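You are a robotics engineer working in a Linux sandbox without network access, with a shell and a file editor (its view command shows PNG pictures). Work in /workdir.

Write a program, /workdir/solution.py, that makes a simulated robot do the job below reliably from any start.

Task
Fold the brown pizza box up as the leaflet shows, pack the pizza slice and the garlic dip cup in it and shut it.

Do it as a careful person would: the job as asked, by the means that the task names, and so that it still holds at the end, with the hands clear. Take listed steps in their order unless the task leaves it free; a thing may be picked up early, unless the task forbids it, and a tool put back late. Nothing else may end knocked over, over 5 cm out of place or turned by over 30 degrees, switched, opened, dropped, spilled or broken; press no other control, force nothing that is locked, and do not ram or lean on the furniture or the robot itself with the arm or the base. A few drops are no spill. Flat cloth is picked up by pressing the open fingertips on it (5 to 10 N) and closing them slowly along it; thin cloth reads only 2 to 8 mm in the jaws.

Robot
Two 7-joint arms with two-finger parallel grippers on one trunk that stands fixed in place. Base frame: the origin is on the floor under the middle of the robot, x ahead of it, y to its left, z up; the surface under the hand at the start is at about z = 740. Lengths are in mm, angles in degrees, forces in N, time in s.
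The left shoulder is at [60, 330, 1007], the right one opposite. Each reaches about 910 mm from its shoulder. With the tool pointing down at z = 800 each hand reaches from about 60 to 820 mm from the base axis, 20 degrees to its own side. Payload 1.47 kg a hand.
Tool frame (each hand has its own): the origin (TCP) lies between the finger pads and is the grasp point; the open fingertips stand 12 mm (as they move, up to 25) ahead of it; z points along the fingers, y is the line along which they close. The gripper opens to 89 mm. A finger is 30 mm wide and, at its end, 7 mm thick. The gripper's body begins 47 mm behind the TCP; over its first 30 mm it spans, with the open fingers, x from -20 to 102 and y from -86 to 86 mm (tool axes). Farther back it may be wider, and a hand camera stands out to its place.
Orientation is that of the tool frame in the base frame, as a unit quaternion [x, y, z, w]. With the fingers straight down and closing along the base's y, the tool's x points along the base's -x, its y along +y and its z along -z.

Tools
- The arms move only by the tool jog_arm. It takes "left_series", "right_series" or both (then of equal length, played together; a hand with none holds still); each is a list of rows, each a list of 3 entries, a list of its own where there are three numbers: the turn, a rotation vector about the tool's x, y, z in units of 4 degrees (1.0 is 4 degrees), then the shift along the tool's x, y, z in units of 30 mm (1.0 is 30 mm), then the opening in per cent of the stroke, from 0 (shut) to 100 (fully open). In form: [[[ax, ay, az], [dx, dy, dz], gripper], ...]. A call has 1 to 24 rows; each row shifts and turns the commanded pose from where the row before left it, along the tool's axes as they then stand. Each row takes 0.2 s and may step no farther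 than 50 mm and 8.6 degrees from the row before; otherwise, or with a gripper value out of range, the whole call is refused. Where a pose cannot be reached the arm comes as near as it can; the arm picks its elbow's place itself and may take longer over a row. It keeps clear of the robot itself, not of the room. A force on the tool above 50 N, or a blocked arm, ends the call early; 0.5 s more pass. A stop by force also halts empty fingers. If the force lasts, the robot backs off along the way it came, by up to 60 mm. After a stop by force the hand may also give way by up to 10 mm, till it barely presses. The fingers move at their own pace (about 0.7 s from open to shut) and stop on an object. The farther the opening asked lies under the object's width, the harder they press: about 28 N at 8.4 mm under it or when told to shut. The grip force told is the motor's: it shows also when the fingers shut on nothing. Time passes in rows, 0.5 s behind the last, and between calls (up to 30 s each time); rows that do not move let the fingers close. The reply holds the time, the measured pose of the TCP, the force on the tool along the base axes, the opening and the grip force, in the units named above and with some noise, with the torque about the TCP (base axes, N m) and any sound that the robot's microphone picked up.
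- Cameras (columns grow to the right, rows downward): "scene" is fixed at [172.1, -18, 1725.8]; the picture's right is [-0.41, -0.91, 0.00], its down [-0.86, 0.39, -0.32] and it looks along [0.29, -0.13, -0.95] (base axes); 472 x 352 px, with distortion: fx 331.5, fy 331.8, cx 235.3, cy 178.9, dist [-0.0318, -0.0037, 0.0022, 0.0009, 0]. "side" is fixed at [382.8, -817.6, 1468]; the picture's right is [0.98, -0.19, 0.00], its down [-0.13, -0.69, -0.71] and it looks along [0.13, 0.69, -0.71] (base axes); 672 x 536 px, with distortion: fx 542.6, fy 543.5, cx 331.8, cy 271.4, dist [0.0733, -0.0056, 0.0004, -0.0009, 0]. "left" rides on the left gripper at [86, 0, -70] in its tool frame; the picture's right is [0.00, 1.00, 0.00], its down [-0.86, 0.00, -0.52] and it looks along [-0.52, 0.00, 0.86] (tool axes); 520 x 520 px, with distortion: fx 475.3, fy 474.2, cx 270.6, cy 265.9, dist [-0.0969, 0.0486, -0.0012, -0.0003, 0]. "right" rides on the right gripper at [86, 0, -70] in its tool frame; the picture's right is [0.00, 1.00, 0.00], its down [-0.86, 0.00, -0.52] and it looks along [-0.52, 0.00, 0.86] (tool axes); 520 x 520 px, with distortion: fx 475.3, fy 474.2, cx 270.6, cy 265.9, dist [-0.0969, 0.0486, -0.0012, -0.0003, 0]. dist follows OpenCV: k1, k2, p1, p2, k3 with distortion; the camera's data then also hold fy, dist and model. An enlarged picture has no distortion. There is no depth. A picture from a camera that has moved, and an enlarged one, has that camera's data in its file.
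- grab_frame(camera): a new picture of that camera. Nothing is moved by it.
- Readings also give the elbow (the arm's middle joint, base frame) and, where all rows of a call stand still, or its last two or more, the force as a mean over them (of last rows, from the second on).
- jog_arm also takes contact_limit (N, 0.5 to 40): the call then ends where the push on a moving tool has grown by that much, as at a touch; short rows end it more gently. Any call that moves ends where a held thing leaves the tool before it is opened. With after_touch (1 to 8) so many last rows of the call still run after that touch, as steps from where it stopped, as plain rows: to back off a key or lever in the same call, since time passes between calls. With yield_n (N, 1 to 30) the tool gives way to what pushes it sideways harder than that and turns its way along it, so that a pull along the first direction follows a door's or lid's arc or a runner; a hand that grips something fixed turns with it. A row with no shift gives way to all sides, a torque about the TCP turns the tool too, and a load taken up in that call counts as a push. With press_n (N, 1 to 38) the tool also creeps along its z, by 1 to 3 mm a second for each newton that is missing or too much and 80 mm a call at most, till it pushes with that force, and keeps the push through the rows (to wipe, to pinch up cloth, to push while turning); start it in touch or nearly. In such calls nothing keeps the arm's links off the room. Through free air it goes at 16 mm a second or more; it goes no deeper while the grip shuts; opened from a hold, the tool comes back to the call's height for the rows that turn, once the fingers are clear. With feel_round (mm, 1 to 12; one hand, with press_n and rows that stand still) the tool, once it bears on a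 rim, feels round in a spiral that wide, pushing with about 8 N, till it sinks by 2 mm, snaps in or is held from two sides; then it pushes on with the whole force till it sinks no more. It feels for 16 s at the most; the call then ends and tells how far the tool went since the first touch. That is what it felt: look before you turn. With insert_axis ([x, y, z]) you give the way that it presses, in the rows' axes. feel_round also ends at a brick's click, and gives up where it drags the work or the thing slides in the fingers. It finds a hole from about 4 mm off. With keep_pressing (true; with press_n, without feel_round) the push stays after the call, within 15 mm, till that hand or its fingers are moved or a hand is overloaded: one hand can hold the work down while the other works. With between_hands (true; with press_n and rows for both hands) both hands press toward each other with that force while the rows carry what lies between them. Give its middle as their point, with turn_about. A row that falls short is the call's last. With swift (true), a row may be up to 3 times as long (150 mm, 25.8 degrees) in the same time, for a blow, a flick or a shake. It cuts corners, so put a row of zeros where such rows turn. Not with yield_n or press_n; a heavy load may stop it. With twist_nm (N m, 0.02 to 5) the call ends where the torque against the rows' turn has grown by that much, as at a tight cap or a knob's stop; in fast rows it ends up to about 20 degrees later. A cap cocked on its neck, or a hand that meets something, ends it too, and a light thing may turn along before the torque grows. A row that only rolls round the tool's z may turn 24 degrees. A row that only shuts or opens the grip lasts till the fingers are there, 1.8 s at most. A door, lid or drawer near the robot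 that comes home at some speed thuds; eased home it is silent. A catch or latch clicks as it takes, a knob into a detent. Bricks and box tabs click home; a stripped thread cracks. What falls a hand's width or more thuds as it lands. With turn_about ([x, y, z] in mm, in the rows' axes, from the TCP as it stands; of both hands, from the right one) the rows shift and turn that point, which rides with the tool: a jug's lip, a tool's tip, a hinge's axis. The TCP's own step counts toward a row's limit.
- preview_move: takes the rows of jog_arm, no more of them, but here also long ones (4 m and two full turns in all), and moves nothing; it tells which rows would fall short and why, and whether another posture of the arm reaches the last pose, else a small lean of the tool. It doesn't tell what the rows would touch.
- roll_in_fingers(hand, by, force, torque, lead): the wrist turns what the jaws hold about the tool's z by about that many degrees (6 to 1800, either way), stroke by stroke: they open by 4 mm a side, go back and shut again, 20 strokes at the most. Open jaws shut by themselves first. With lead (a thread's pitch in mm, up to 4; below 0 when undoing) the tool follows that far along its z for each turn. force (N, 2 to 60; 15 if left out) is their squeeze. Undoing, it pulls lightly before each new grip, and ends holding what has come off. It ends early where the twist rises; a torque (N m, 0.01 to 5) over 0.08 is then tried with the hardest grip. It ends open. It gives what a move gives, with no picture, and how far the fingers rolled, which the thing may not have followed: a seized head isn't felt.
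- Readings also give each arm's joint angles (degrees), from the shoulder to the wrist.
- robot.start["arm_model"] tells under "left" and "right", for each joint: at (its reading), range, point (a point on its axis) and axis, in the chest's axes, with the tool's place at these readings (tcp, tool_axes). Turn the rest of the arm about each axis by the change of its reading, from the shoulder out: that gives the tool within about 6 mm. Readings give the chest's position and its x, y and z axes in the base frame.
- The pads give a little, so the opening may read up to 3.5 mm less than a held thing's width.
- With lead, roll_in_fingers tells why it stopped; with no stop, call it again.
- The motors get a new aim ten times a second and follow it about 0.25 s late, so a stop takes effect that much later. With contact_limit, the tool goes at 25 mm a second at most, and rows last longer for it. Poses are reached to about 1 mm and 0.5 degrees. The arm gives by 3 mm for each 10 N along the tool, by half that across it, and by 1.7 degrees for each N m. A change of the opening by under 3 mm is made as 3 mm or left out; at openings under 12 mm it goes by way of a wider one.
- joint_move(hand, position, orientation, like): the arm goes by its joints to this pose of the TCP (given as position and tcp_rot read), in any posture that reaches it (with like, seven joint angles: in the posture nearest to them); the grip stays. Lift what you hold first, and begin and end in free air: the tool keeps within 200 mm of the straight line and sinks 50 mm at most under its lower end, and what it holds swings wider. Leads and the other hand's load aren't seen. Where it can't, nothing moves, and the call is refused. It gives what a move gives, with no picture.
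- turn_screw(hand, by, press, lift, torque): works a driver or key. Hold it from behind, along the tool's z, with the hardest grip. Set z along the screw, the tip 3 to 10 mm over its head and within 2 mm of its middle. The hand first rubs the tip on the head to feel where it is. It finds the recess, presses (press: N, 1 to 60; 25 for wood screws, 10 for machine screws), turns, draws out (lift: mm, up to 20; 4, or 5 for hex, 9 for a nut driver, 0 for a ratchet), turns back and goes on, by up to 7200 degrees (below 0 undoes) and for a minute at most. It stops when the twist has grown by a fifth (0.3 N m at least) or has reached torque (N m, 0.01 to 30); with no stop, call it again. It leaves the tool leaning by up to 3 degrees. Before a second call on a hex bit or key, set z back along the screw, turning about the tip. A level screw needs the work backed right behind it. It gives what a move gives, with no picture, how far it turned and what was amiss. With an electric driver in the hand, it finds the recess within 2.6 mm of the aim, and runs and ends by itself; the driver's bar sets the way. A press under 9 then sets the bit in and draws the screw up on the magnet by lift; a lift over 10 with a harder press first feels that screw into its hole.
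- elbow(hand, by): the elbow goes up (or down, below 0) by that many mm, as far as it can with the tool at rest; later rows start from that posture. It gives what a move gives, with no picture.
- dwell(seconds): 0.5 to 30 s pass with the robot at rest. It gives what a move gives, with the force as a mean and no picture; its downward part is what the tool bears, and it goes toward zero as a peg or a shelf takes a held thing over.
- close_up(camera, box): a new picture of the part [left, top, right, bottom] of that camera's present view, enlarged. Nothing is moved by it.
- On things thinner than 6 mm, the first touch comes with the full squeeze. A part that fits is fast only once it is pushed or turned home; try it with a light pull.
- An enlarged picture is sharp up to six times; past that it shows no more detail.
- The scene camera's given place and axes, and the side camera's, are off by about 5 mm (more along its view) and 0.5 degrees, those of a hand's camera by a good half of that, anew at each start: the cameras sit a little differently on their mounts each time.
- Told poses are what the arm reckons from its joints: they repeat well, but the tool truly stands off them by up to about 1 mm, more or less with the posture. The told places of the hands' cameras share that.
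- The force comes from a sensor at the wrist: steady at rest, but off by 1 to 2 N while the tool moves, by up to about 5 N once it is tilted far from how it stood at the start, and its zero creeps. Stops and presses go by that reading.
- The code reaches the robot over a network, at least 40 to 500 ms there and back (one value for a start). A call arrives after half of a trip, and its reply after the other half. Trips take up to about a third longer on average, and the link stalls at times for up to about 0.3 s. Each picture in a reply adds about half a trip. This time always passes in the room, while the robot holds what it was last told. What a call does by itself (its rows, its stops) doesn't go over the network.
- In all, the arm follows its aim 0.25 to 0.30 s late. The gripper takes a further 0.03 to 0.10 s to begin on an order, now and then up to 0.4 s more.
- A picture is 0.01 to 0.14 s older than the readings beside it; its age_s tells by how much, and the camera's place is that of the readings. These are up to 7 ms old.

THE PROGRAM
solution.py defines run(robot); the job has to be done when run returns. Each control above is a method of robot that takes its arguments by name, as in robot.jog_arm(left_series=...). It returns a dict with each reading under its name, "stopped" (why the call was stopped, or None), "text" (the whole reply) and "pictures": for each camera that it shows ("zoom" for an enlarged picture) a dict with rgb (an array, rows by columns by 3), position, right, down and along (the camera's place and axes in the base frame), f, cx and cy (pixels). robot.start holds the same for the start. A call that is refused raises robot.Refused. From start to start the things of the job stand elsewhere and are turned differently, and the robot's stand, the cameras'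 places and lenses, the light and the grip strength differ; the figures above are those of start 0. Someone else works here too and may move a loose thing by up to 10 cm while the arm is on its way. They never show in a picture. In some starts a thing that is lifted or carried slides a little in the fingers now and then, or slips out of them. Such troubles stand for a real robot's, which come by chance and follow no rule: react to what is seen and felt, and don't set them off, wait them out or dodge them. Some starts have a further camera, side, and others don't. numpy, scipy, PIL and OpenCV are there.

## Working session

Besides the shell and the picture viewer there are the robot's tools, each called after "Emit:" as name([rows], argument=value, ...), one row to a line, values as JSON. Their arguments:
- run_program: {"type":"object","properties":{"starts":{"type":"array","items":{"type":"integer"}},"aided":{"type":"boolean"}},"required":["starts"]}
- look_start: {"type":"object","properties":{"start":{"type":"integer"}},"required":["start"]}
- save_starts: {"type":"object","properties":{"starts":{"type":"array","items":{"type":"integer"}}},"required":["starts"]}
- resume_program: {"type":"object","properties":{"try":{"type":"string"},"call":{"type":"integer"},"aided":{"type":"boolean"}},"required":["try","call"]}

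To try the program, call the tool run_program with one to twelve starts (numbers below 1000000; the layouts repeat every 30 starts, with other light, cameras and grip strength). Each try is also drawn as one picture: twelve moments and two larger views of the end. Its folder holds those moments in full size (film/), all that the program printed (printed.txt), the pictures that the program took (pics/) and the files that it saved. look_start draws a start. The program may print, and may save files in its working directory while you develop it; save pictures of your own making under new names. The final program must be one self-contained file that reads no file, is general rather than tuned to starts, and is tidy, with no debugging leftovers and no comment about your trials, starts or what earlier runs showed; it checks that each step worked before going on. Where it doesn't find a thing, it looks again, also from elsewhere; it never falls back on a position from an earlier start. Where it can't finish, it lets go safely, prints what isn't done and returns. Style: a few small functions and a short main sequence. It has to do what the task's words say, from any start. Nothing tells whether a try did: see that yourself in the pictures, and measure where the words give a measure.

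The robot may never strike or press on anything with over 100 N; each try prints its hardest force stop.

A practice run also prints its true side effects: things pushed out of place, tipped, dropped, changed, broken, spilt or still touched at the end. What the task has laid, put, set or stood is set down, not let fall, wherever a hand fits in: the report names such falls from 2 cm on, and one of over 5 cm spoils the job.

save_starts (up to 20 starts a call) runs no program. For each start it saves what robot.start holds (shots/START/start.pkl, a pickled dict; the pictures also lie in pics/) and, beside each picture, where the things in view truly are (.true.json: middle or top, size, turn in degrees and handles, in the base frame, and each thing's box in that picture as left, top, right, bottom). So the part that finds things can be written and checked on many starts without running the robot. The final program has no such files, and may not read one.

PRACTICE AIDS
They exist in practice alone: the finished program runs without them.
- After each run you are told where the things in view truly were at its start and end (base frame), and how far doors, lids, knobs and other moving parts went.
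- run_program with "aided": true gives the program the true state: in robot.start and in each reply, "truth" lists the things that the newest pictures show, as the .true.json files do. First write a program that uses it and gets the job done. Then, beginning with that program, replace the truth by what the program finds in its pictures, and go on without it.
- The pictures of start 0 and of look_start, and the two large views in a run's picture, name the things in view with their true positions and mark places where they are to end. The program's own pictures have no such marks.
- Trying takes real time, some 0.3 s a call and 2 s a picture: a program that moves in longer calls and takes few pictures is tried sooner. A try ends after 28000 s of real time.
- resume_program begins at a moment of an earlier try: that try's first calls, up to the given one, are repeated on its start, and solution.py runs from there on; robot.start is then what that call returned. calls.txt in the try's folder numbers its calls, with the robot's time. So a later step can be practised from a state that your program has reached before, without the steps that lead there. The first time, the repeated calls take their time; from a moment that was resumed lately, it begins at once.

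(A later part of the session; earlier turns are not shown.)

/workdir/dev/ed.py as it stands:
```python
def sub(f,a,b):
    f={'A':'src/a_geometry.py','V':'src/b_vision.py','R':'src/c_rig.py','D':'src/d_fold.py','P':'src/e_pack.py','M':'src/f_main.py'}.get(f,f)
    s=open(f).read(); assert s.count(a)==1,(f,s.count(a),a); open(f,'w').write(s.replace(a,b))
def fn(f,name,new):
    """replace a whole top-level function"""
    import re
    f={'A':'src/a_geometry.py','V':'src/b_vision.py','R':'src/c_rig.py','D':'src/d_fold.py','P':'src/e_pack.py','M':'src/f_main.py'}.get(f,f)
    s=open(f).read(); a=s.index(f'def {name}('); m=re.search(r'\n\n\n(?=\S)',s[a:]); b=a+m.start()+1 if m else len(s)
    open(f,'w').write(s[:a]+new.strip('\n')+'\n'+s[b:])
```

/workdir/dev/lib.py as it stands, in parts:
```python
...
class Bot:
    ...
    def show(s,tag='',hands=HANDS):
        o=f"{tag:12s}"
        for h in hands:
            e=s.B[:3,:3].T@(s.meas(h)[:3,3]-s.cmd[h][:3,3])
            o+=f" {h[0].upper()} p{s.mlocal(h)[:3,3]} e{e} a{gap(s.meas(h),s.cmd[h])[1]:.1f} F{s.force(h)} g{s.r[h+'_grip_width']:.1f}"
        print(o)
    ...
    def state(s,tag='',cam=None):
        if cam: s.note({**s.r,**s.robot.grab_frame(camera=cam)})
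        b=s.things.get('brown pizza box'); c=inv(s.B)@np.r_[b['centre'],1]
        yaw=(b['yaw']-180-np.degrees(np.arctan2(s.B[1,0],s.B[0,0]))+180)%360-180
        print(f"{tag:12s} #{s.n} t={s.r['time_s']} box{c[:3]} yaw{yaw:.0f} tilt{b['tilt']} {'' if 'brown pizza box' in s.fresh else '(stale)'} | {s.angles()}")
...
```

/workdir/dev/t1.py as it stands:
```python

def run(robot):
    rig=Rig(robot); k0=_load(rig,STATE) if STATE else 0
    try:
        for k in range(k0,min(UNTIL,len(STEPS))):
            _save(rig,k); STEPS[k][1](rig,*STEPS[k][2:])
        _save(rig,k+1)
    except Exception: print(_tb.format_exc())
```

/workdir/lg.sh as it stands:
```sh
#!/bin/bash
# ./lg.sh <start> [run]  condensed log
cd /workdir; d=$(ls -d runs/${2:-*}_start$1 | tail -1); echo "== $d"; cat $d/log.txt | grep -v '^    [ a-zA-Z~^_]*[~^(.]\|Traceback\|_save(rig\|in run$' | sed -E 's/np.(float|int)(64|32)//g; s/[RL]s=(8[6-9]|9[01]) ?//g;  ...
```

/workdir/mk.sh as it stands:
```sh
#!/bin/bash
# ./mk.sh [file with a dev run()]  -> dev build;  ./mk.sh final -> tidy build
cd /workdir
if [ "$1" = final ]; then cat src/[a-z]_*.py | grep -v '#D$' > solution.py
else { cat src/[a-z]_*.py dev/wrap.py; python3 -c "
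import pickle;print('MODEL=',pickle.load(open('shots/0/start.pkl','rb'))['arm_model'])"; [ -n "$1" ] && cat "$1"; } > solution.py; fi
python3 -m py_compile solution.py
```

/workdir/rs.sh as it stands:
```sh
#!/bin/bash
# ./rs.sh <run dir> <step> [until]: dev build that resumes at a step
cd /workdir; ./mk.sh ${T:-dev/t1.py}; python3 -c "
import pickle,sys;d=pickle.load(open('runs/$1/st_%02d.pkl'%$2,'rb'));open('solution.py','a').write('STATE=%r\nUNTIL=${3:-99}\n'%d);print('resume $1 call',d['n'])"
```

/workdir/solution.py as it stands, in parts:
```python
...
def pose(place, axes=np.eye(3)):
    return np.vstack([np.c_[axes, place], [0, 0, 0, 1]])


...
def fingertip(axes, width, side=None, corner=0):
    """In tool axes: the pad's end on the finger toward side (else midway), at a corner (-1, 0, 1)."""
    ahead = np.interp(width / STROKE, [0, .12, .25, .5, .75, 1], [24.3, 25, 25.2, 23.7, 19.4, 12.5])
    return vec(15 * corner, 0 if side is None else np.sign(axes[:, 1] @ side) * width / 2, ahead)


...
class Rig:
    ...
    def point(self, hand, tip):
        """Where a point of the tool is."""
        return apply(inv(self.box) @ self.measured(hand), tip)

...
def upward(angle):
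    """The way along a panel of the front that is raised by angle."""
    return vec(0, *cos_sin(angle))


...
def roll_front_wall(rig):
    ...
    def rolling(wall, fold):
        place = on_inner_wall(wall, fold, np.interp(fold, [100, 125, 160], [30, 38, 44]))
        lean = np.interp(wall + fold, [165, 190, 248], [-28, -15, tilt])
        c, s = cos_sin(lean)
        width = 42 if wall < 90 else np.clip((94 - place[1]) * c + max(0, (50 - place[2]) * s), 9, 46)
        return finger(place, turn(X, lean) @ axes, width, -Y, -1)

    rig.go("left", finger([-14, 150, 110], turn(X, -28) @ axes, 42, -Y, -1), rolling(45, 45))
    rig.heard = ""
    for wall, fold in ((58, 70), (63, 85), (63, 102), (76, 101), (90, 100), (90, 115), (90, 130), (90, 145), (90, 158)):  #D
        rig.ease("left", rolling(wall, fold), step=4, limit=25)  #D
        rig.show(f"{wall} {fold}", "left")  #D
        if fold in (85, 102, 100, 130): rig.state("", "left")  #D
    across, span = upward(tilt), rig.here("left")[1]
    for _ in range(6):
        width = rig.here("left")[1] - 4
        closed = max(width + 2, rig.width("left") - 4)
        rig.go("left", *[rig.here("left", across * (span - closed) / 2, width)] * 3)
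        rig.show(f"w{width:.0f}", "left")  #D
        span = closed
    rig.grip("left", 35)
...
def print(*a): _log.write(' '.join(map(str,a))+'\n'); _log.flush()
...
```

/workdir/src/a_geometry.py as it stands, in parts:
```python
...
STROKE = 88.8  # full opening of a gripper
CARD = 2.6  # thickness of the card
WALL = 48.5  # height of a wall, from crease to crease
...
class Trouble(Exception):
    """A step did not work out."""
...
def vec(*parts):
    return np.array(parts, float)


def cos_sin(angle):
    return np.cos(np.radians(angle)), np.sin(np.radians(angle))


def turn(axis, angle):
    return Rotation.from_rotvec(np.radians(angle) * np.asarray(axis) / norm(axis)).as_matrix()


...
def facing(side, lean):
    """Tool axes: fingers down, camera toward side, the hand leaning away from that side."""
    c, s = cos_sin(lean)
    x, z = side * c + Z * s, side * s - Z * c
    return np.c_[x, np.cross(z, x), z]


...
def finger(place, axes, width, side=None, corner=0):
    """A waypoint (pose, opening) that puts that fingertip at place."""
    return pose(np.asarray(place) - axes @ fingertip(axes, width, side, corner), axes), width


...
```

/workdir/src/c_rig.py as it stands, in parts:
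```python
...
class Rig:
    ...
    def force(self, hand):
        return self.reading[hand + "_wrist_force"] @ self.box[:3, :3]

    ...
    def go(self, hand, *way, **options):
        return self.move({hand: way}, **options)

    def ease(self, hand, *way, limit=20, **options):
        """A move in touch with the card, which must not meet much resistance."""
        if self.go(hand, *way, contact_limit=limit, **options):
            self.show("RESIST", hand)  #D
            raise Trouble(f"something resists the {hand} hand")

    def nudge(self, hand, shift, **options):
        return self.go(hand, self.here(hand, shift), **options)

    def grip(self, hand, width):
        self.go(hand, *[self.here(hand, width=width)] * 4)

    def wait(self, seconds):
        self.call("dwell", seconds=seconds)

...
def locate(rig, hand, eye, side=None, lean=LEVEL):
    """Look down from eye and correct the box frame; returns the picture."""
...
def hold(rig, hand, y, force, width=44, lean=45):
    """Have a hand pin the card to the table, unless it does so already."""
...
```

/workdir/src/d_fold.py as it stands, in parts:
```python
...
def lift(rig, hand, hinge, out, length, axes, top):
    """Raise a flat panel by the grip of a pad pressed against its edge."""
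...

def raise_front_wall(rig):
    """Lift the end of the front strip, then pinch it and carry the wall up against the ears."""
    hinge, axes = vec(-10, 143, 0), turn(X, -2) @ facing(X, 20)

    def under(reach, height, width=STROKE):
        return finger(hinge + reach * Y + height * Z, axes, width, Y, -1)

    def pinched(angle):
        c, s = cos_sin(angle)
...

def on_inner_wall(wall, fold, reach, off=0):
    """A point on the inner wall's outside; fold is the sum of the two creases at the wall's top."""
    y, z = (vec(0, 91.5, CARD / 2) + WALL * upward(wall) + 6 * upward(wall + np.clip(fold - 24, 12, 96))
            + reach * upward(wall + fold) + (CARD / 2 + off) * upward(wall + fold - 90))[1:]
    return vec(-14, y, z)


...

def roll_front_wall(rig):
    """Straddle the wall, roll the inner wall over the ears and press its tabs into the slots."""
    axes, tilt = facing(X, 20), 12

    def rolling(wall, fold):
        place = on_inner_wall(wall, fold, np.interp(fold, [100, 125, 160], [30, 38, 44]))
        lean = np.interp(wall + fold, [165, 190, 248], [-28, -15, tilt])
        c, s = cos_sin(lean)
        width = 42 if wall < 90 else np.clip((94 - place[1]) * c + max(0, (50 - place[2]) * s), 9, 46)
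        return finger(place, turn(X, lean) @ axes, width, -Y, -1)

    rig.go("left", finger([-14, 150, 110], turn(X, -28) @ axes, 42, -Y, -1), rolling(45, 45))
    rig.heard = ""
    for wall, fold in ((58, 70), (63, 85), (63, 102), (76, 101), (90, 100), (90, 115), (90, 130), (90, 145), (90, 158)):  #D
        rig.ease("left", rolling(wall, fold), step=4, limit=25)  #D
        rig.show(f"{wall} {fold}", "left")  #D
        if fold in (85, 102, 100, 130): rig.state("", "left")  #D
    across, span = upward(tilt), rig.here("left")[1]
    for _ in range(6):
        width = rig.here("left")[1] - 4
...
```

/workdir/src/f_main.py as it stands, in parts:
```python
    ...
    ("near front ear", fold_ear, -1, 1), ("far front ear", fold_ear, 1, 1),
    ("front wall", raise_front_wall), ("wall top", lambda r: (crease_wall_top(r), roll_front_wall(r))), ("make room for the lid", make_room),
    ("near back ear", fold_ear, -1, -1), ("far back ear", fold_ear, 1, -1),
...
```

View /workdir/pics/m.png

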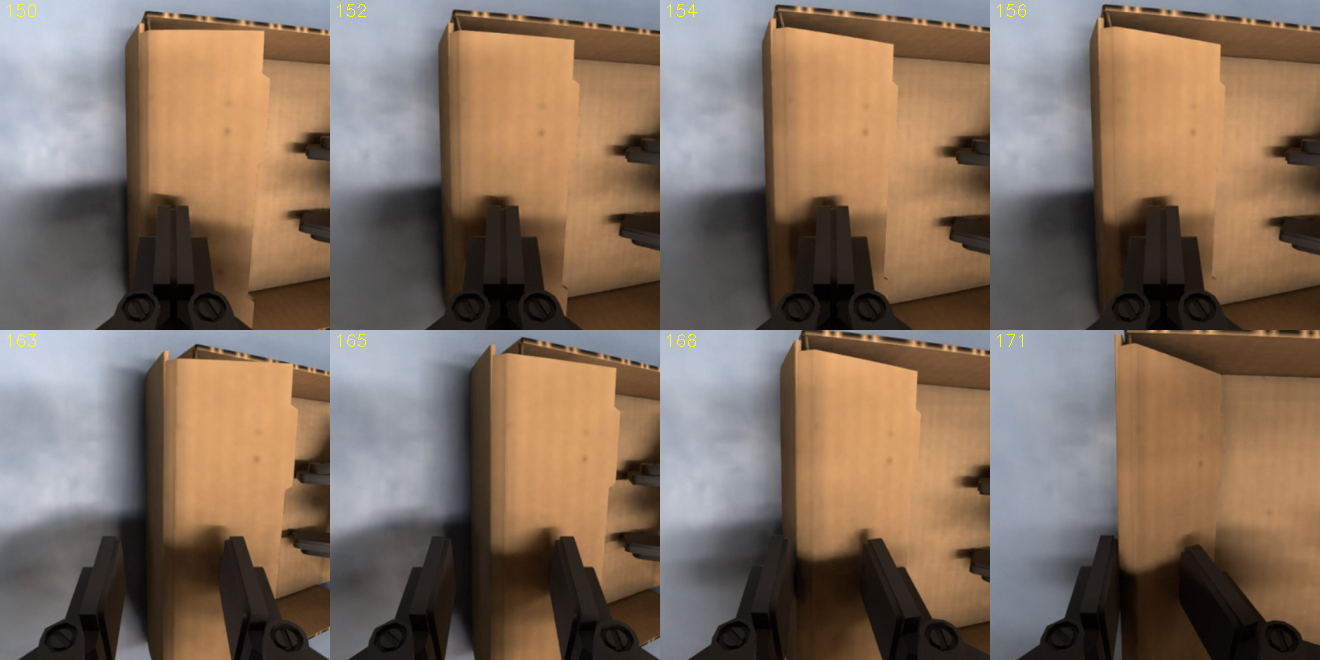

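```bash
cd /workdir && for s in 13 2 10 0; do cat runs/042_start$s/log.txt | sed -n '/STEP 2/,/STEP 4/p' | grep 'bent\|standing\|RESIST\|STEP\|Trouble' | cut -c1-170; done
```

```text
STEP 2 near side wall #42 t=66 at [ 404.7 -200.2] 2
   standing 51
bent       R p[ -4.5 -21.9  37.6] e[-1.8  0.3  1.7] F[-3.9  0.9  7.6] g89.2 | Rs=158 Rfe=-68 Rbe=-68
   standing 92
STEP 3 far side wall #74 t=123 at [ 406.8 -201.8] 2
   standing 50
bent       R p[  5.6 -21.7  40.4] e[2.9 0.5 4.5] F[1.9 1.2 9.4] g89.2 | Rs=90 Ls=153 Rfe=-35 Lfe=-52 Rbe=-35 Lbe=-52
   standing 88
STEP 4 near front ear #98 t=167 at [ 404.  -202.2] 1
STEP 2 near side wall #42 t=70 at [ 464.7 -211.1] -1
   standing 49
    _save(rig,k); STEPS[k][1](rig,*STEPS[k][2:])
    raise Trouble(f"something resists the {hand} hand")
<run_path>.Trouble: something resists the right hand
STEP 2 near side wall #68 t=105 at [ 533.8 -154.1] -0
   standing 50
bent       R p[ -3.  -23.   35.6] e[-0.3 -0.8 -0.3] F[ 0.4 -0.  -0.8] g88.7 | 
   standing 49
    _save(rig,k); STEPS[k][1](rig,*STEPS[k][2:])
    raise Trouble(f"something resists the {hand} hand")
<run_path>.Trouble: something resists the right hand
STEP 2 near side wall #94 t=147 at [ 472.9 -162. ] -1
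   standing 48
bent       R p[ -4.4 -21.2  38.4] e[-1.7  1.   2.5] F[-3.9  0.3  5.7] g89.2 | Rs=156 Rfe=-63 Rbe=-63
   standing 90
STEP 3 far side wall #126 t=205 at [ 475.  -162.5] -0
   standing 49
bent       R p[  7.9 -23.5  42.5] e[ 5.2 -1.3  6.6] F[ 3.2 -0.3 10.3] g89.2 | Rs=89 Ls=148 Rfe=-32 Lfe=-33 Rbe=-32 Lbe=-33
   standing 86
STEP 4 near front ear #150 t=247 at [ 472.1 -162.6] -1
```

```bash
cd /workdir && cat > /tmp/e.py <<'EOF'
import sys; sys.path.insert(0,'dev')
from ed import *
fn('D','crease_wall_top','''
def crease_wall_top(rig):
    """Bend the inner wall over close to its root, so that the outer of the two creases gives."""
    axes = turn(X, -5) @ facing(X, 20)

    def bending(wall, fold):
        return finger(on_inner_wall(wall, fold, 8, 7 * abs(cos_sin(wall + fold - 175)[1])), axes, 0, None, -1)

    hold(rig, "right", -40, 28)
    locate(rig, "left", vec(70, 55, 300), X, 16)
    rig.go("left", *[finger([-14, 175, z], axes, 0, None, -1) for z in (130, 42)])
    rig.ease("left", *[bending(wall, 25 + (wall - 40) / 3) for wall in range(35, 76, 10)], step=6, limit=25)
    rig.show("wall", "left")  #D
    for fold in (60, 80, 100):  #D
        rig.ease("left", bending(76, fold - 10), bending(76, fold), step=4, limit=25)  #D
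        rig.show(f"{fold}", "left")  #D
    for _ in range(6):
        if rig.force("left")[2] > 22:
            break
        rig.nudge("left", -3 * Z)
        rig.show("down", "left")  #D
    rig.state("", "left")  #D
    rig.wait(3)
    rig.nudge("left", 12 * Z, step=4)
    rig.go("left", *[bending(wall, wall) for wall in range(70, 39, -10)], step=8)
    rig.nudge("left", vec(0, 25, 60))
    rig.state("creased")  #D
''')
EOF
python3 /tmp/e.py && ./rs.sh 042_start13 7 8
```

```text
resume 042_start13 call 144
```

Emit:
resume_program(try="042_start13", call=144, aided=true)

```text
start 13: the program ran to its end; ended at 317 s after 46 calls; force stops 0; side effects: lunch box is still touched; picture: runs/051_start13/film.png
truly, at the start (base frame, mm): brown pizza box middle [369.0, -182.0, 741.0], turned -178.0 degrees; pizza slice middle [493.0, 158.0, 750.0], turned 92.0 degrees; brown pizza box inside top [369.0, -183.0, 743.0], turned -178.0 degrees; garlic dip cup middle [434.0, 63.0, 752.0], turned -105.0 degrees; pizza box leaflet middle [728.0, -173.0, 873.0], turned -72.0 degrees; brown pizza box left back ear middle [484.0, -293.0, 741.0], turned to 0.0 degrees (shut 90.0, open 0.0); brown pizza box inner wall middle [363.0, -12.0, 741.0], turned to 0.0 degrees (shut 90.0, open 0.0); brown pizza box wall top middle [364.0, -39.0, 741.0], turned to -0.0 degrees (shut 90.0, open 0.0); brown pizza box left front ear middle [475.0, -60.0, 741.0], turned to -0.0 degrees (shut 90.0, open 0.0); brown pizza box left side middle [480.0, -178.0, 741.0], turned to 0.0 degrees (shut 90.0, open 0.0); brown pizza box left lid wing middle [478.0, -407.0, 741.0], turned to 0.0 degrees (shut 90.0, open 0.0); brown pizza box front wall middle [365.0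, -66.0, 741.0], turned to -0.0 degrees (shut 90.0, open 0.0); brown pizza box back wall middle [373.0, -297.0, 741.0], turned to -0.0 degrees (shut 90.0, open 0.0); brown pizza box lid middle [377.0, -408.0, 741.0], turned to 0.0 degrees (shut 90.0, open 0.0); brown pizza box right front ear middle [254.0, -68.0, 741.0], turned to -0.0 degrees (shut 90.0, open 0.0); brown pizza box lid flap middle [381.0, -514.0, 741.0], turned to 0.0 degrees (shut 90.0, open 0.0)
truly, at the end (base frame, mm): brown pizza box middle [405.0, -202.0, 741.0], turned -179.0 degrees; pizza slice middle [493.0, 158.0, 750.0], turned 92.0 degrees; brown pizza box inside top [405.0, -204.0, 743.0], turned -179.0 degrees; garlic dip cup middle [434.0, 63.0, 752.0], turned -105.0 degrees; brown pizza box back wall middle [408.0, -318.0, 742.0], turned to 0.3 degrees (shut 90.0, open 0.0); brown pizza box right side middle [318.0, -204.0, 766.0], turned to 89.5 degrees (shut 90.0, open 0.0); brown pizza box left side middle [492.0, -200.0, 766.0], turned to 88.8 degrees (shut 90.0, open 0.0); brown pizza box wall top middle [403.0, -114.0, 790.0], turned to 80.6 degrees (shut 90.0, open 0.0); brown pizza box right back ear middle [305.0, -315.0, 765.0], turned to -35.2 degrees (shut 90.0, open 0.0); brown pizza box left back ear middle [505.0, -313.0, 765.0], turned to -23.1 degrees (shut 90.0, open 0.0); brown pizza box inner wall middle [403.0, -118.0, 767.0], turned to 98.5 degrees (shut 90.0, open 0.0); brown pizza box front wall middle [403.0, -111.0, 766.0], turned to 89.5 degrees (shut 90.0, open 0.0); brown pizza box right front ear middle [346.0, -115.0, 766.0], turned to 89.6 degrees (shut 90.0, open 0.0); brown pizza box left front ear middle [461.0, -113.0, 766.0], turned to 89.6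 degrees (shut 90.0, open 0.0); brown pizza box lid middle [410.0, -429.0, 742.0], turned to -0.3 degrees (shut 90.0, open 0.0); brown pizza box right lid wing middle [310.0, -434.0, 742.0], turned to 0.1 degrees (shut 90.0, open 0.0)
truly, parts that move: brown pizza box left back ear turns from 90 (shut) to 0 (open) degrees: 0 at the start, -23.2 to 0 on the way, -23.1 at the end; brown pizza box inner wall turns from 90 (shut) to 0 (open) degrees: 0 at the start, 0 to 109.7 on the way, 98.5 at the end; brown pizza box wall top turns from 90 (shut) to 0 (open) degrees: -0 at the start, -0 to 93.4 on the way, 80.6 at the end; brown pizza box left front ear turns from 90 (shut) to 0 (open) degrees: -0 at the start, -0 to 102.2 on the way, 89.6 at the end; brown pizza box left side turns from 90 (shut) to 0 (open) degrees: 0 at the start, 0 to 89.5 on the way, 88.8 at the end; brown pizza box left lid wing turns from 90 (shut) to 0 (open) degrees: 0 at the start, 0 to 0 on the way, 0 at the end; brown pizza box front wall turns from 90 (shut) to 0 (open) degrees: -0 at the start, -0 to 91.8 on the way, 89.5 at the end; brown pizza box back wall turns from 90 (shut) to 0 (open) degrees: -0 at the start, -0 to 0.3 on the way, 0.3 at the end
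```

```bash
cd /workdir && sed -i 's/s\/\[RL\]s=(8\[6-9\]|9\[01\]) ?\/\/g; /s\/[RL]s=(89|9[01]) ?\/\/g; /' lg.sh && ./lg.sh 13 | grep -v '^ #'
```

```text
== runs/051_start13
STEP 7 wall top #144 t=255 at [403.6 -200.8] 1
locate 15 #146 t=256 box[1.5 -0.5] yaw-0.2 | Rs=86 Ls=84 Rfe=84 Lfe=82 fw=46 wt=9 iw=16 
wall L p[-8.7 111. 92.3] e[-0.5 0.2 0.1] F[-0.9 1.3 -0.3] g0.0 | Rs=85 Ls=83 fw=77 wt=10 iw=21 
60 L p[-8.4 101.7 92.4] e[-0.2 0.1 1.] F[0.5 1.3 1.6] g0.0 | Rs=85 Ls=83 fw=82 wt=12 iw=23 
80 L p[-8.3 95.8 89.3] e[-0.1 0. 2.1] F[-0.4 1.2 3.] g0.0 | Rs=85 Ls=83 fw=88 wt=12 iw=24 
100 L p[-8.3 92. 86.2] e[-0.1 -0.5 5.2] F[-1.5 3.8 9.2] g0.0 | Rs=85 Ls=83 fw=91 wt=17 iw=26 
down L p[-8.1 91.2 85.8] e[0.1 -1.3 7.8] F[-2.6 4.3 13.1] g0.0 | Rs=85 Ls=83 Rfe=96 Lfe=94 fw=91 wt=20 iw=29 
down L p[-8.4 90.3 85.2] e[-0.1 -2.2 10.2] F[-2.8 4.5 16.3] g0.0 | Rs=85 Ls=82 Rfe=102 Lfe=97 fw=91 wt=22 iw=31 
down L p[-8.4 89. 84.6] e[-0.2 -3.5 12.6] F[-3. 5.1 20.1] g0.0 | Rs=85 Ls=82 Rfe=109 Lfe=102 fw=92 wt=27 iw=32 
down L p[-8.4 87.2 83.] e[-0.2 -5.3 14.] F[-2.3 1.4 20.3] g0.0 | Rs=85 Ls=82 Rfe=110 Lfe=102 fw=92 wt=42 iw=32 
down L p[-8.6 86.7 81.9] e[-0.4 -5.8 15.9] F[-3.1 2.1 22.7] g0.0 | Rs=85 Ls=82 Rfe=107 Lfe=100 fw=92 wt=52 iw=30 
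creased #161 t=278 box[1.5 -0.5] yaw-0.2 | Rs=85 Ls=83 Rfe=84 Lfe=82 fw=52 wt=29 iw=19 
58 70 L p[-8.7 130.5 86.8] e[-0.6 0.7 -0.4] F[-1.2 0.6 1.2] g42.4 | Rs=85 Ls=82 fw=70 wt=32 iw=21 
63 85 L p[-8.3 118. 81.6] e[-0.2 1.1 0.6] F[-1.2 1. 2.4] g42.4 | Rs=85 Ls=82 fw=75 wt=40 iw=28 
63 102 L p[-8.3 110.7 74.1] e[-0.3 -0.4 2.2] F[-1.3 0.4 3.8] g42.8 | Rs=85 Ls=82 fw=77 wt=49 iw=36 
76 101 L p[-8.6 98. 72.8] e[-0.5 0.6 1.] F[-0.7 0.4 3.2] g42.4 | Rs=85 Ls=82 fw=88 wt=50 iw=38 
90 100 L p[-7.6 82.1 71.9] e[0.6 1.2 2.4] F[-1.9 2.6 6.6] g36.8 | Rs=84 Ls=84 Rfe=98 Lfe=97 fw=91 wt=53 iw=44 
90 115 L p[-7.8 77.3 63.8] e[0.3 0.1 3.] F[0.4 0.2 5.2] g40.7 | Rs=86 Ls=86 Rfe=95 Lfe=95 fw=91 wt=61 iw=54 
90 130 L p[-8.4 75.2 54.1] e[-0.2 0.2 1.5] F[-0.3 -0.9 2.8] g38.4 | Rs=88 Ls=88 fw=90 wt=76 iw=55 
90 145 L p[-8.9 76.2 46.8] e[-0.7 0.2 1.2] F[0.1 -0.8 3.4] g35.9 | fw=88 wt=89 iw=56 
90 158 L p[-8.9 79. 40.8] e[-0.6 0.3 0.6] F[-0.1 -2.3 3.6] g33.2 | fw=89 wt=93 iw=65 
w30 L p[-8.7 79.4 40.9] e[-0.4 -0.3 0.5] F[-0.5 -3. 3.1] g30.9 | fw=89 wt=93 iw=68 
w26 L p[-8.8 80.9 41.6] e[-0.5 -0.8 0.8] F[-0.9 -2.3 2.3] g27.5 | fw=89 wt=85 iw=79 
w22 L p[-8.4 84.5 40.8] F[1.1 -0.8 0.8] g21.6 | Ls=88 fw=90 wt=70 iw=108 
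w18 L p[-8.6 85.7 41.3] e[-0.2 -0.8 0.1] F[1.1 -2.8 -0.1] g18.1 | Ls=88 fw=90 wt=70 iw=108 
w14 L p[-8.7 86. 41.3] e[-0.3 -2.4 -0.3] F[2. -4.9 0.7] g16.0 | Ls=88 fw=90 wt=71 iw=109 
w10 L p[-8.8 86.2 41.5] e[-0.5 -4.1 -0.5] F[2.3 -6.9 0.5] g14.7 | Ls=88 fw=90 wt=70 iw=110 
open L p[-9. 86.4 41.9] e[-0.7 -3.9 -0.1] F[0.4 -0.1 0.5] g35.3 | Ls=88 fw=90 wt=73 iw=106 
top L p[-3.9 88.4 78.3] F[-0.7 0. 0.8] g0.0 | fw=90 wt=77 iw=102 
top L p[-3.2 88.2 78.] e[0.7 -0.2 2.2] F[-1.4 -0.2 3.] g0.0 | fw=90 wt=78 iw=101 
 >> heard: click, click
top L p[-3.1 87.9 77.6] e[0.8 -0.5 4.3] F[-2.4 1.6 6.6] g0.0 | fw=90 wt=80 iw=98 
STEP 8 make room for the lid #190 t=316 at [403.5 -202.5] 1
```

```bash
cd /workdir && cat > /tmp/e.py <<'EOF'
import sys; sys.path.insert(0,'dev')
from ed import *
fn('D','crease_wall_top','''
def crease_wall_top(rig):
    """Bend the inner wall over close to its root, so that the outer of the two creases gives."""
    axes = turn(X, -5) @ facing(X, 20)
    tip = fingertip(axes, 14, -Y, -1)  # the inner edge of the shut fingers

    def bending(place):
        return pose(place - axes @ tip, axes), 0

    hold(rig, "right", -40, 28)
    locate(rig, "left", vec(70, 55, 300), X, 16)
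    rig.go("left", bending(vec(-14, 170, 130)), bending(vec(-14, 170, 42)))
    way = [bending(on_inner_wall(wall, 25 + (wall - 40) / 4, 13)) for wall in range(36, 77, 10)]
    rig.ease("left", *way, step=6, limit=25)
    rig.show("wall", "left")  #D
    for fold in range(44, 136, 10):
        if norm(rig.force("left")) > 24:
            break
        rig.nudge("left", on_inner_wall(76, fold, 13) - rig.point("left", tip), step=3)
        rig.show(f"{fold}", "left")  #D
    rig.state("", "left")  #D
    rig.wait(3)
    rig.go("left", bending(on_inner_wall(76, 90, 13)), bending(on_inner_wall(60, 60, 13)), step=5)
    rig.nudge("left", vec(0, 40, 40), step=10)
    rig.state("creased")  #D
''')
sub('D','''        width = 42 if wall < 90 else np.clip((94 - place[1]) * c + max(0, (50 - place[2]) * s), 9, 46)
''','''        width = (on_inner_wall(wall, 0, -6, .5) - place) @ upward(lean) if lean > 0 else (
            (93 + 40 * cos_sin(wall)[0] - place[1]) / c)
''')
sub('D','((58, 70), (63, 85), (63, 102), (76, 101), (90, 100), (90, 115), (90, 130), (90, 145), (90, 158))','((58, 70), (63, 85), (66, 102), (76, 105), (84, 108), (86, 120), (87, 132), (88, 145), (89, 158))')
sub('D','if fold in (85, 102, 100, 130)','if fold in (85, 108, 132)')
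EOF
python3 /tmp/e.py && ./mk.sh dev/t1.py && python3 - <<'EOF'
import re
s=open('/workdir/solution.py').read()
import os; os.chdir('/tmp'); g={}; exec(s,g)
np=g['np']; on=g['on_inner_wall']; up=g['upward']
for wall,fold in ((45,45),(58, 70), (63, 85), (66, 102), (76, 105), (84, 108), (86, 120), (87, 132), (88, 145), (89, 158)):
    p=on(wall,fold,np.interp(fold,[100,125,160],[30,38,44])); lean=np.interp(wall+fold,[165,190,248],[-28,-15,12])
    H=np.array([0,91.5,1.3])+48.5*up(wall)+1.8*up(wall-90); F=np.array([0,91.5,1.3])+1.8*up(wall-90)
    # width at which the outer tip touches the wall's face, and at which the pad touches its top
    n=up(wall-90); w1=(F-p)@n/(up(lean)@n); w2=(H-p)@up(lean)
    print(wall,fold,p[1:].round(1),round(lean),round(w1,1),round(w2,1),(p+max(w1,w2)*up(lean))[1:].round(1),H[1:].round(1))
EOF
```

```text
45 45 [129.5  71.1] -28 25.4 15.1 [151.9  59.2] [127.1  34.3]
58 70 [98.3 72.7] -28 33.9 32.7 [128.3  56.8] [118.7  41.5]
63 85 [85.4 66.5] -28 36.8 36.9 [118.   49.1] [115.1  43.7]
66 102 [76.7 56.8] -26 37.9 37.7 [110.6  39.9] [112.9  44.9]
76 105 [66.1 51.5] -20 38.8 37.8 [102.6  38.4] [105.   47.9]
84 108 [58.6 45.3] -14 39.5 37.6 [96.9 35.7] [98.4 49.3]
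86 120 [55.6 34.7] -8 40.0 38.8 [95.3 29.4] [96.7 49.6]
87 132 [56.8 25.8] -2 37.8 38.4 [95.2 24.8] [95.8 49.6]
88 145 [61.2 17. ] 5 32.8 36.5 [97.6 20.2] [95.  49.7]
89 158 [68.1  9.6] 12 25.9 33.5 [101.   16.3] [94.1 49.8]
```

```bash
cd /workdir && cat > /tmp/e.py <<'EOF'
import sys; sys.path.insert(0,'dev')
from ed import *
sub('D','''        c, s = cos_sin(lean)
        width = (on_inner_wall(wall, 0, -6, .5) - place) @ upward(lean) if lean > 0 else (
            (93 + 40 * cos_sin(wall)[0] - place[1]) / c)
        return finger(place, turn(X, lean) @ axes, width, -Y, -1)
''','''        outside = vec(0, 93.3, 0) + np.outer([36, WALL], upward(wall))
        width = 42 if wall < 70 else max((outside - place) @ upward(lean))
        return finger(place, turn(X, lean) @ axes, width, -Y, -1)
''')
EOF
python3 /tmp/e.py && ./rs.sh 042_start13 7 8
```

```text
resume 042_start13 call 144
```

Emit:
resume_program(try="042_start13", call=144, aided=true)

```text
start 13: the program ran to its end; ended at 319 s after 48 calls; force stops 0; side effects: lunch box is still touched; picture: runs/052_start13/film.png
truly, at the start (base frame, mm): brown pizza box middle [369.0, -182.0, 741.0], turned -178.0 degrees; pizza slice middle [493.0, 158.0, 750.0], turned 92.0 degrees; brown pizza box inside top [369.0, -183.0, 743.0], turned -178.0 degrees; garlic dip cup middle [434.0, 63.0, 752.0], turned -105.0 degrees; pizza box leaflet middle [728.0, -173.0, 873.0], turned -72.0 degrees; brown pizza box left back ear middle [484.0, -293.0, 741.0], turned to 0.0 degrees (shut 90.0, open 0.0); brown pizza box inner wall middle [363.0, -12.0, 741.0], turned to 0.0 degrees (shut 90.0, open 0.0); brown pizza box wall top middle [364.0, -39.0, 741.0], turned to -0.0 degrees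 (shut 90.0, open 0.0); brown pizza box left front ear middle [475.0, -60.0, 741.0], turned to -0.0 degrees (shut 90.0, open 0.0); brown pizza box left side middle [480.0, -178.0, 741.0], turned to 0.0 degrees (shut 90.0, open 0.0); brown pizza box left lid wing middle [478.0, -407.0, 741.0], turned to 0.0 degrees (shut 90.0, open 0.0); brown pizza box front wall middle [365.0, -66.0, 741.0], turned to -0.0 degrees (shut 90.0, open 0.0); brown pizza box back wall middle [373.0, -297.0, 741.0], turned to -0.0 degrees (shut 90.0, open 0.0); brown pizza box lid middle [377.0, -408.0, 741.0], turned to 0.0 degrees (shut 90.0, open 0.0); brown pizza box right front ear middle [254.0, -68.0, 741.0], turned to -0.0 degrees (shut 90.0, open 0.0); brown pizza box lid flap middle [381.0, -514.0, 741.0], turned to 0.0 degrees (shut 90.0, open 0.0)
truly, at the end (base frame, mm): brown pizza box middle [405.0, -203.0, 741.0], turned -179.0 degrees; pizza slice middle [493.0, 158.0, 750.0], turned 92.0 degrees; brown pizza box inside top [405.0, -205.0, 743.0], turned -179.0 degrees; garlic dip cup middle [434.0, 63.0, 752.0], turned -105.0 degrees; brown pizza box back wall middle [408.0, -319.0, 742.0], turned to 0.3 degrees (shut 90.0, open 0.0); brown pizza box inner wall middle [402.0, -86.0, 799.0], turned to 67.8 degrees (shut 90.0, open 0.0); brown pizza box right side middle [319.0, -205.0, 766.0], turned to 90.0 degrees (shut 90.0, open 0.0); brown pizza box left side middle [493.0, -201.0, 766.0], turned to 87.2 degrees (shut 90.0, open 0.0); brown pizza box right back ear middle [306.0, -316.0, 765.0], turned to -35.2 degrees (shut 90.0, open 0.0); brown pizza box wall top middle [402.0, -74.0, 777.0], turned to 15.6 degrees (shut 90.0, open 0.0); brown pizza box left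 back ear middle [506.0, -314.0, 765.0], turned to -23.1 degrees (shut 90.0, open 0.0); brown pizza box front wall middle [402.0, -94.0, 758.0], turned to 42.0 degrees (shut 90.0, open 0.0); brown pizza box right front ear middle [346.0, -115.0, 766.0], turned to 86.5 degrees (shut 90.0, open 0.0); brown pizza box left front ear middle [462.0, -110.0, 767.0], turned to 83.5 degrees (shut 90.0, open 0.0); brown pizza box lid middle [411.0, -429.0, 742.0], turned to -0.3 degrees (shut 90.0, open 0.0); brown pizza box right lid wing middle [310.0, -435.0, 742.0], turned to 0.1 degrees (shut 90.0, open 0.0)
truly, parts that move: brown pizza box left back ear turns from 90 (shut) to 0 (open) degrees: 0 at the start, -23.2 to 0 on the way, -23.1 at the end; brown pizza box inner wall turns from 90 (shut) to 0 (open) degrees: 0 at the start, 0 to 117.1 on the way, 67.8 at the end; brown pizza box wall top turns from 90 (shut) to 0 (open) degrees: -0 at the start, -0 to 35.1 on the way, 15.6 at the end; brown pizza box left front ear turns from 90 (shut) to 0 (open) degrees: -0 at the start, -0 to 108.5 on the way, 83.5 at the end; brown pizza box left side turns from 90 (shut) to 0 (open) degrees: 0 at the start, 0 to 90.8 on the way, 87.2 at the end; brown pizza box left lid wing turns from 90 (shut) to 0 (open) degrees: 0 at the start, 0 to 0 on the way, 0 at the end; brown pizza box front wall turns from 90 (shut) to 0 (open) degrees: -0 at the start, -0 to 92.6 on the way, 42 at the end; brown pizza box back wall turns from 90 (shut) to 0 (open) degrees: -0 at the start, -0 to 0.3 on the way, 0.3 at the end
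```

```bash
cd /workdir && ./lg.sh 13 | grep -v '^ #'
```

```text
== runs/052_start13
STEP 7 wall top #144 t=255 at [403.6 -200.8] 1
locate 10 #146 t=256 box[1.6 -0.4] yaw-0.2 | Rs=86 Ls=84 Rfe=84 Lfe=82 fw=46 wt=9 iw=16 
wall L p[-8.6 109.3 95.5] e[-0.1 -0.3 0.5] F[-0.3 1.3 -0.2] g0.0 | Rs=85 Ls=83 fw=77 wt=10 iw=20 
44 L p[-8. 106.4 94.2] e[0.3 -0.7 0.6] F[-1. 1.2 1.3] g0.0 | Rs=85 Ls=83 fw=78 wt=12 iw=24 
54 L p[-9.1 103.7 92.9] e[-0.3 -0.7 0.6] F[0.1 1.6 1.9] g0.0 | Rs=85 Ls=83 fw=80 wt=12 iw=25 
64 L p[-8.4 101.8 91.3] e[-0.3 0.1 0.9] F[-0.8 1.7 2.2] g0.0 | Rs=85 Ls=83 fw=82 wt=12 iw=25 
74 L p[-7.3 97.9 89.5] e[0.7 -0.5 1.6] F[-0.7 1.3 3.] g0.0 | Rs=85 Ls=83 fw=86 wt=12 iw=25 
84 L p[-7.7 97.3 86.9] e[1.5 0.1 2.3] F[0. 1.8 3.9] g0.0 | Rs=85 Ls=83 fw=88 wt=12 iw=23 
94 L p[-8.2 95.2 85.] e[1.8 0.2 4.2] F[0.4 3.5 7.7] g0.0 | Rs=85 Ls=83 fw=91 wt=13 iw=23 
104 L p[-8.3 93.3 84.] e[2. -0.7 8.1] F[-0.6 5.2 13.2] g0.0 | Rs=85 Ls=82 Rfe=100 Lfe=96 fw=91 wt=18 iw=23 
114 L p[-8.5 91.8 83.] e[2.1 -2.8 14.3] F[-2.2 6.5 23.] g0.0 | Rs=84 Ls=82 Rfe=120 Lfe=107 fw=92 wt=23 iw=23 
creased #160 t=278 box[1.6 -0.4] yaw-0.2 | Rs=84 Ls=82 Rfe=84 Lfe=82 fw=52 wt=10 iw=19 
58 70 L p[-7.8 129.1 87.2] e[0.3 -0.6 0.] F[-1.2 0.9 0.2] g42.0 | Rs=84 Ls=82 fw=76 wt=13 iw=30 
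63 85 L p[-8.3 116. 81.7] e[-0.3 -0.8 0.7] F[-1. 1.1 2.6] g42.4 | Rs=84 Ls=82 fw=89 wt=12 iw=30 
66 102 L p[-7.8 107. 75.7] e[0.3 -0.7 3.6] F[-1.7 2.1 6.5] g42.4 | Rs=84 Ls=82 Rfe=94 fw=91 wt=22 iw=46 
76 105 L p[-6.4 92.6 75.2] e[1.7 -1.4 4.3] F[-0.4 0.3 7.6] g41.2 | Rs=84 Ls=82 Rfe=98 Lfe=96 fw=91 wt=29 iw=54 
84 108 L p[-5.1 83.4 72.5] e[3. -1.2 5.2] F[2.1 -0.4 7.4] g41.6 | Rs=84 Ls=82 Rfe=96 Lfe=94 fw=91 wt=32 iw=56 
86 120 L p[-4. 78.1 66.9] e[4.1 -0.8 7.4] F[1.3 1.3 12.3] g42.0 | Rs=84 Ls=82 Lfe=94 fw=91 wt=35 iw=68 
87 132 L p[-3.4 75.6 62.9] e[4.8 -1.1 9.9] F[3.2 1.9 16.4] g42.8 | Rs=84 Ls=82 fw=90 wt=31 iw=81 
88 145 L p[-2.6 74.2 57.4] e[5.6 -2.7 11.] F[3.3 0.8 19.] g42.8 | Rs=84 Ls=83 fw=91 wt=26 iw=99 
89 158 L p[-2.6 75.2 55.1] e[5.7 -3.6 14.6] F[3.9 0.7 23.9] g42.8 | Rs=84 Ls=84 fw=89 wt=25 iw=105 
w29 L p[-2.7 73.8 54.8] e[5.6 -2.3 14.9] F[2.5 2.8 24.3] g42.4 | Rs=84 Ls=84 fw=91 wt=23 iw=107 
w25 L p[-2.4 73.9 54.3] e[5.9 -2.4 14.4] F[1.7 3.6 24.4] g42.4 | Rs=84 Ls=84 fw=91 wt=23 iw=109 
w21 L p[-2.3 74.1 54.] e[6. -2.2 14.1] F[1.6 3.7 24.2] g42.4 | Rs=84 Ls=84 fw=91 wt=23 iw=110 
w17 L p[-2.3 74.3 53.7] e[6. -2. 13.8] F[1.9 3.7 23.7] g42.4 | Rs=84 Ls=84 fw=91 wt=23 iw=112 
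w13 L p[-2.3 74.4 53.5] e[6. -1.9 13.6] F[1.9 3.7 23.4] g42.0 | Rs=85 Ls=85 fw=91 wt=23 iw=113 
w9 L p[-2.3 74.5 53.3] e[6. -2. 13.3] F[1.7 4. 22.9] g42.0 | Rs=85 Ls=85 fw=91 wt=23 iw=114 
open L p[-2.8 75. 53.4] e[5.5 -1.5 13.4] F[1.1 1. 0.8] g41.2 | Rs=85 Ls=85 fw=90 wt=23 iw=117 
top L p[-3.5 88.2 80.1] F[0.7 0.7 2.1] g0.0 | Rs=86 Ls=86 Rfe=84 Lfe=83 fw=37 wt=21 iw=100 
top L p[-3.5 88.1 79.6] e[-0. -0.1 2.] F[-0.1 -0.1 4.9] g0.0 | Rs=86 Ls=86 Rfe=84 Lfe=83 fw=37 wt=21 iw=100 
top L p[-3.7 87.6 77.9] e[-0.2 -0.6 2.8] F[-0.1 0.2 6.1] g0.0 | Rs=87 Ls=88 Rfe=85 Lfe=84 fw=36 wt=21 iw=102 
top L p[-3.8 86.7 75.7] e[-0.3 -1.5 3.1] F[-0.6 -0.1 7.7] g0.0 | fw=36 wt=22 iw=104 
 line 987, in <lambda>
 line 801, in roll_front_wall
<run_path>.Trouble: the tabs do not click in
```

```bash
cd /workdir && cat > /tmp/e.py <<'EOF'
import sys; sys.path.insert(0,'dev')
from ed import *
s=open('src/d_fold.py').read()
a=s.index('def on_inner_wall('); b=s.index('def roll_front_wall(')
s=s[:a]+s[b:]; open('src/d_fold.py','w').write(s)
fn('D','raise_front_wall','''
def on_inner_wall(wall, fold, reach, off=CARD / 2):
    """A point of the inner wall; fold is the sum of the two creases at the wall's top."""
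    return (vec(-12, 91.5, CARD / 2) + WALL * upward(wall) + 6 * upward(wall + np.clip(fold - 24, fold / 3, 96))
            + reach * upward(wall + fold) + off * upward(wall + fold - 90))


def pinched(wall, tilt=0, inward=0, width=0):
    """The waypoint that holds the inner wall by its root, tilted into the box."""
    place = on_inner_wall(wall, 90 - wall + tilt, 7, 0) - inward * upward(wall)
    return finger(place, turn(X, tilt) @ facing(X, 20), width, None, -1)


def raise_front_wall(rig):
    """Lift the end of the front strip, then pinch it and carry the wall up against the ears."""
    hinge, axes = vec(-12, 143, 0), turn(X, -2) @ facing(X, 20)

    def under(reach, height, width=STROKE):
        return finger(hinge + reach * Y + height * Z, axes, width, Y, -1)

    hold(rig, "right", -60, 34)
    locate(rig, "left", vec(70, 130, 280), X, 16)
    rig.flat -= {"inner wall"}
    lift(rig, "left", hinge, Y, 50, axes, 46)
    rig.go("left", under(41, 36), under(55, 22), under(55, 3), step=10)
    rig.state("released")  #D
    hook = [under(53 * c - 4, max(3, 53 * s - 12)) for c, s in map(cos_sin, range(14, 51, 6))]
    rig.ease("left", *hook, under(18, 31, 60), under(4, 26, 30), step=6, limit=25)
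    rig.show("hooked", "left")  #D
    rig.go("left", *[pinched(2)] * 4)
    rig.show("pinched", "left")  #D
    if rig.width("left") < .5:
        raise Trouble("the front wall is not between the fingers")
    rig.flat -= {"front wall"}
    rig.ease("left", *map(pinched, range(6, 91, 6)), step=6, limit=25)
    rig.wait(3)
    rig.show("up", "left")  #D
    crease_wall_top(rig)


def crease_wall_top(rig):
    """Swing the pinched wall out again while pushing along it: that bends the outer of its two creases."""
    inward = 0
    for wall in range(78, 5, -8):
        inward += np.clip((17 - rig.force("left") @ upward(wall + 8)) / 2, -3, 3)
        tilt = np.interp(wall, [6, 46], [30, 0])
        rig.go("left", *[pinched(wall, tilt, inward)] * 2, step=5, swing=4)
        rig.show(f"{wall} {inward:.1f}", "left")  #D
    rig.wait(3)
    rig.go("left", *[pinched(wall, 30) for wall in (10, 20, 30, 40, 50, 60, 50)], step=5)
    rig.show("back", "left")  #D
    rig.grip("left", 30)
    rig.nudge("left", 60 * upward(120), step=15)
    rig.state("creased")  #D
''')
sub('D','''    rig.go("left", finger([-14, 150, 110]''','''    hold(rig, "right", -60, 34)
    locate(rig, "left", vec(70, 55, 300), X, 16)
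    rig.go("left", finger([-14, 150, 110]''')
sub('M','("wall top", lambda r: (crease_wall_top(r), roll_front_wall(r)))','("inner wall", roll_front_wall)')
EOF
python3 /tmp/e.py && ./mk.sh dev/t1.py && python3 dev/mock2.py 13 2>&1 | tail -30; ./rs.sh 042_start13 6 8
```

```text
13 calls 458 time 637 close {202: 11, 339: 7, 340: 3, 341: 3, 342: 4} short []
resume 042_start13 call 125
```

Emit:
resume_program(try="042_start13", call=125, aided=true)

```text
start 13: the program ran to its end; ended at 263 s after 26 calls; force stops 0; side effects: lunch box is still touched; lunch box inner is still touched; picture: runs/053_start13/film.png
truly, at the start (base frame, mm): brown pizza box middle [369.0, -182.0, 741.0], turned -178.0 degrees; pizza slice middle [493.0, 158.0, 750.0], turned 92.0 degrees; brown pizza box inside top [369.0, -183.0, 743.0], turned -178.0 degrees; garlic dip cup middle [434.0, 63.0, 752.0], turned -105.0 degrees; pizza box leaflet middle [728.0, -173.0, 873.0], turned -72.0 degrees; brown pizza box left back ear middle [484.0, -293.0, 741.0], turned to 0.0 degrees (shut 90.0, open 0.0); brown pizza box inner wall middle [363.0, -12.0, 741.0], turned to 0.0 degrees (shut 90.0, open 0.0); brown pizza box wall top middle [364.0, -39.0, 741.0], turned to -0.0 degrees (shut 90.0, open 0.0); brown pizza box left front ear middle [475.0, -60.0, 741.0], turned to -0.0 degrees (shut 90.0, open 0.0); brown pizza box left side middle [480.0, -178.0, 741.0], turned to 0.0 degrees (shut 90.0, open 0.0); brown pizza box left lid wing middle [478.0, -407.0, 741.0], turned to 0.0 degrees (shut 90.0, open 0.0); brown pizza box front wall middle [365.0, -66.0, 741.0], turned to -0.0 degrees (shut 90.0, open 0.0); brown pizza box back wall middle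 [373.0, -297.0, 741.0], turned to -0.0 degrees (shut 90.0, open 0.0); brown pizza box lid middle [377.0, -408.0, 741.0], turned to 0.0 degrees (shut 90.0, open 0.0); brown pizza box right front ear middle [254.0, -68.0, 741.0], turned to -0.0 degrees (shut 90.0, open 0.0); brown pizza box lid flap middle [381.0, -514.0, 741.0], turned to 0.0 degrees (shut 90.0, open 0.0)
truly, at the end (base frame, mm): brown pizza box middle [408.0, -211.0, 741.0], turned -180.0 degrees; pizza slice middle [493.0, 158.0, 750.0], turned 92.0 degrees; brown pizza box inside top [408.0, -213.0, 743.0], turned -180.0 degrees; garlic dip cup middle [434.0, 63.0, 752.0], turned -105.0 degrees; brown pizza box inner wall middle [408.0, -45.0, 757.0], turned to 12.0 degrees (shut 90.0, open 0.0); brown pizza box wall top middle [408.0, -68.0, 743.0], turned to 21.7 degrees (shut 90.0, open 0.0); brown pizza box back wall middle [408.0, -327.0, 741.0], turned to 0.2 degrees (shut 90.0, open 0.0); brown pizza box front wall middle [408.0, -95.0, 741.0], turned to -0.2 degrees (shut 90.0, open 0.0); brown pizza box right front ear middle [349.0, -119.0, 767.0], turned to 83.5 degrees (shut 90.0, open 0.0); brown pizza box left front ear middle [467.0, -118.0, 767.0], turned to 81.9 degrees (shut 90.0, open 0.0); brown pizza box right side middle [320.0, -211.0, 766.0], turned to 87.5 degrees (shut 90.0, open 0.0); brown pizza box right back ear middle [305.0, -321.0, 765.0], turned to -35.3 degrees (shut 90.0, open 0.0); brown pizza box left back ear middle [507.0, -324.0, 765.0], turned to -23.2 degrees (shut 90.0, open 0.0); brown pizza box left side middle [496.0, -211.0, 766.0], turned to 86.1 degrees (shut 90.0, open 0.0); brown pizza box lid middle [408.0, -437.0, 742.0], turned to -0.2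 degrees (shut 90.0, open 0.0); brown pizza box right lid wing middle [307.0, -440.0, 742.0], turned to 0.1 degrees (shut 90.0, open 0.0)
truly, parts that move: brown pizza box left back ear turns from 90 (shut) to 0 (open) degrees: 0 at the start, -23.2 to 0 on the way, -23.2 at the end; brown pizza box inner wall turns from 90 (shut) to 0 (open) degrees: 0 at the start, 0 to 16.3 on the way, 12 at the end; brown pizza box wall top turns from 90 (shut) to 0 (open) degrees: -0 at the start, -0 to 31.9 on the way, 21.7 at the end; brown pizza box left front ear turns from 90 (shut) to 0 (open) degrees: -0 at the start, -0 to 82 on the way, 81.9 at the end; brown pizza box left side turns from 90 (shut) to 0 (open) degrees: 0 at the start, 0 to 86.1 on the way, 86.1 at the end; brown pizza box left lid wing turns from 90 (shut) to 0 (open) degrees: 0 at the start, 0 to 0.1 on the way, 0.1 at the end; brown pizza box front wall turns from 90 (shut) to 0 (open) degrees: -0 at the start, -0.2 to 1.9 on the way, -0.2 at the end; brown pizza box back wall turns from 90 (shut) to 0 (open) degrees: -0 at the start, -0 to 0.3 on the way, 0.2 at the end
```

```bash
cd /workdir && ./lg.sh 13 | grep -v '^ #\|^ z='
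```

```text
== runs/053_start13
STEP 6 front wall #125 t=220 at [403.5 -200.8] 1
hold R p[-0.9 -68. 28.8] F[-1.3 0.7 34.2] g44.1 | Rs=88 Ls=86 Rfe=84 Lfe=82 
locate 81 #138 t=242 box[0.8 -0.4] yaw-0.3 | Rs=88 Ls=86 Rfe=84 Lfe=82 
 lift z0=-0.4 at=-2.2 F0=[-0.2 0. 0.1] F=[0.7 12.1 2.7]
released #150 t=260 box[1.7 -2.4] yaw-0.3 | Rs=88 Ls=86 Rfe=84 Lfe=82 wt=11 iw=2 
RESIST L p[1.9 155.8 53.2] F[-3.6 25.7 14.4] g35.3 | Rs=88 Ls=86 Rfe=84 Lfe=82 wt=22 iw=12 
 line 724, in raise_front_wall
 line 384, in ease
<run_path>.Trouble: something resists the left hand
```

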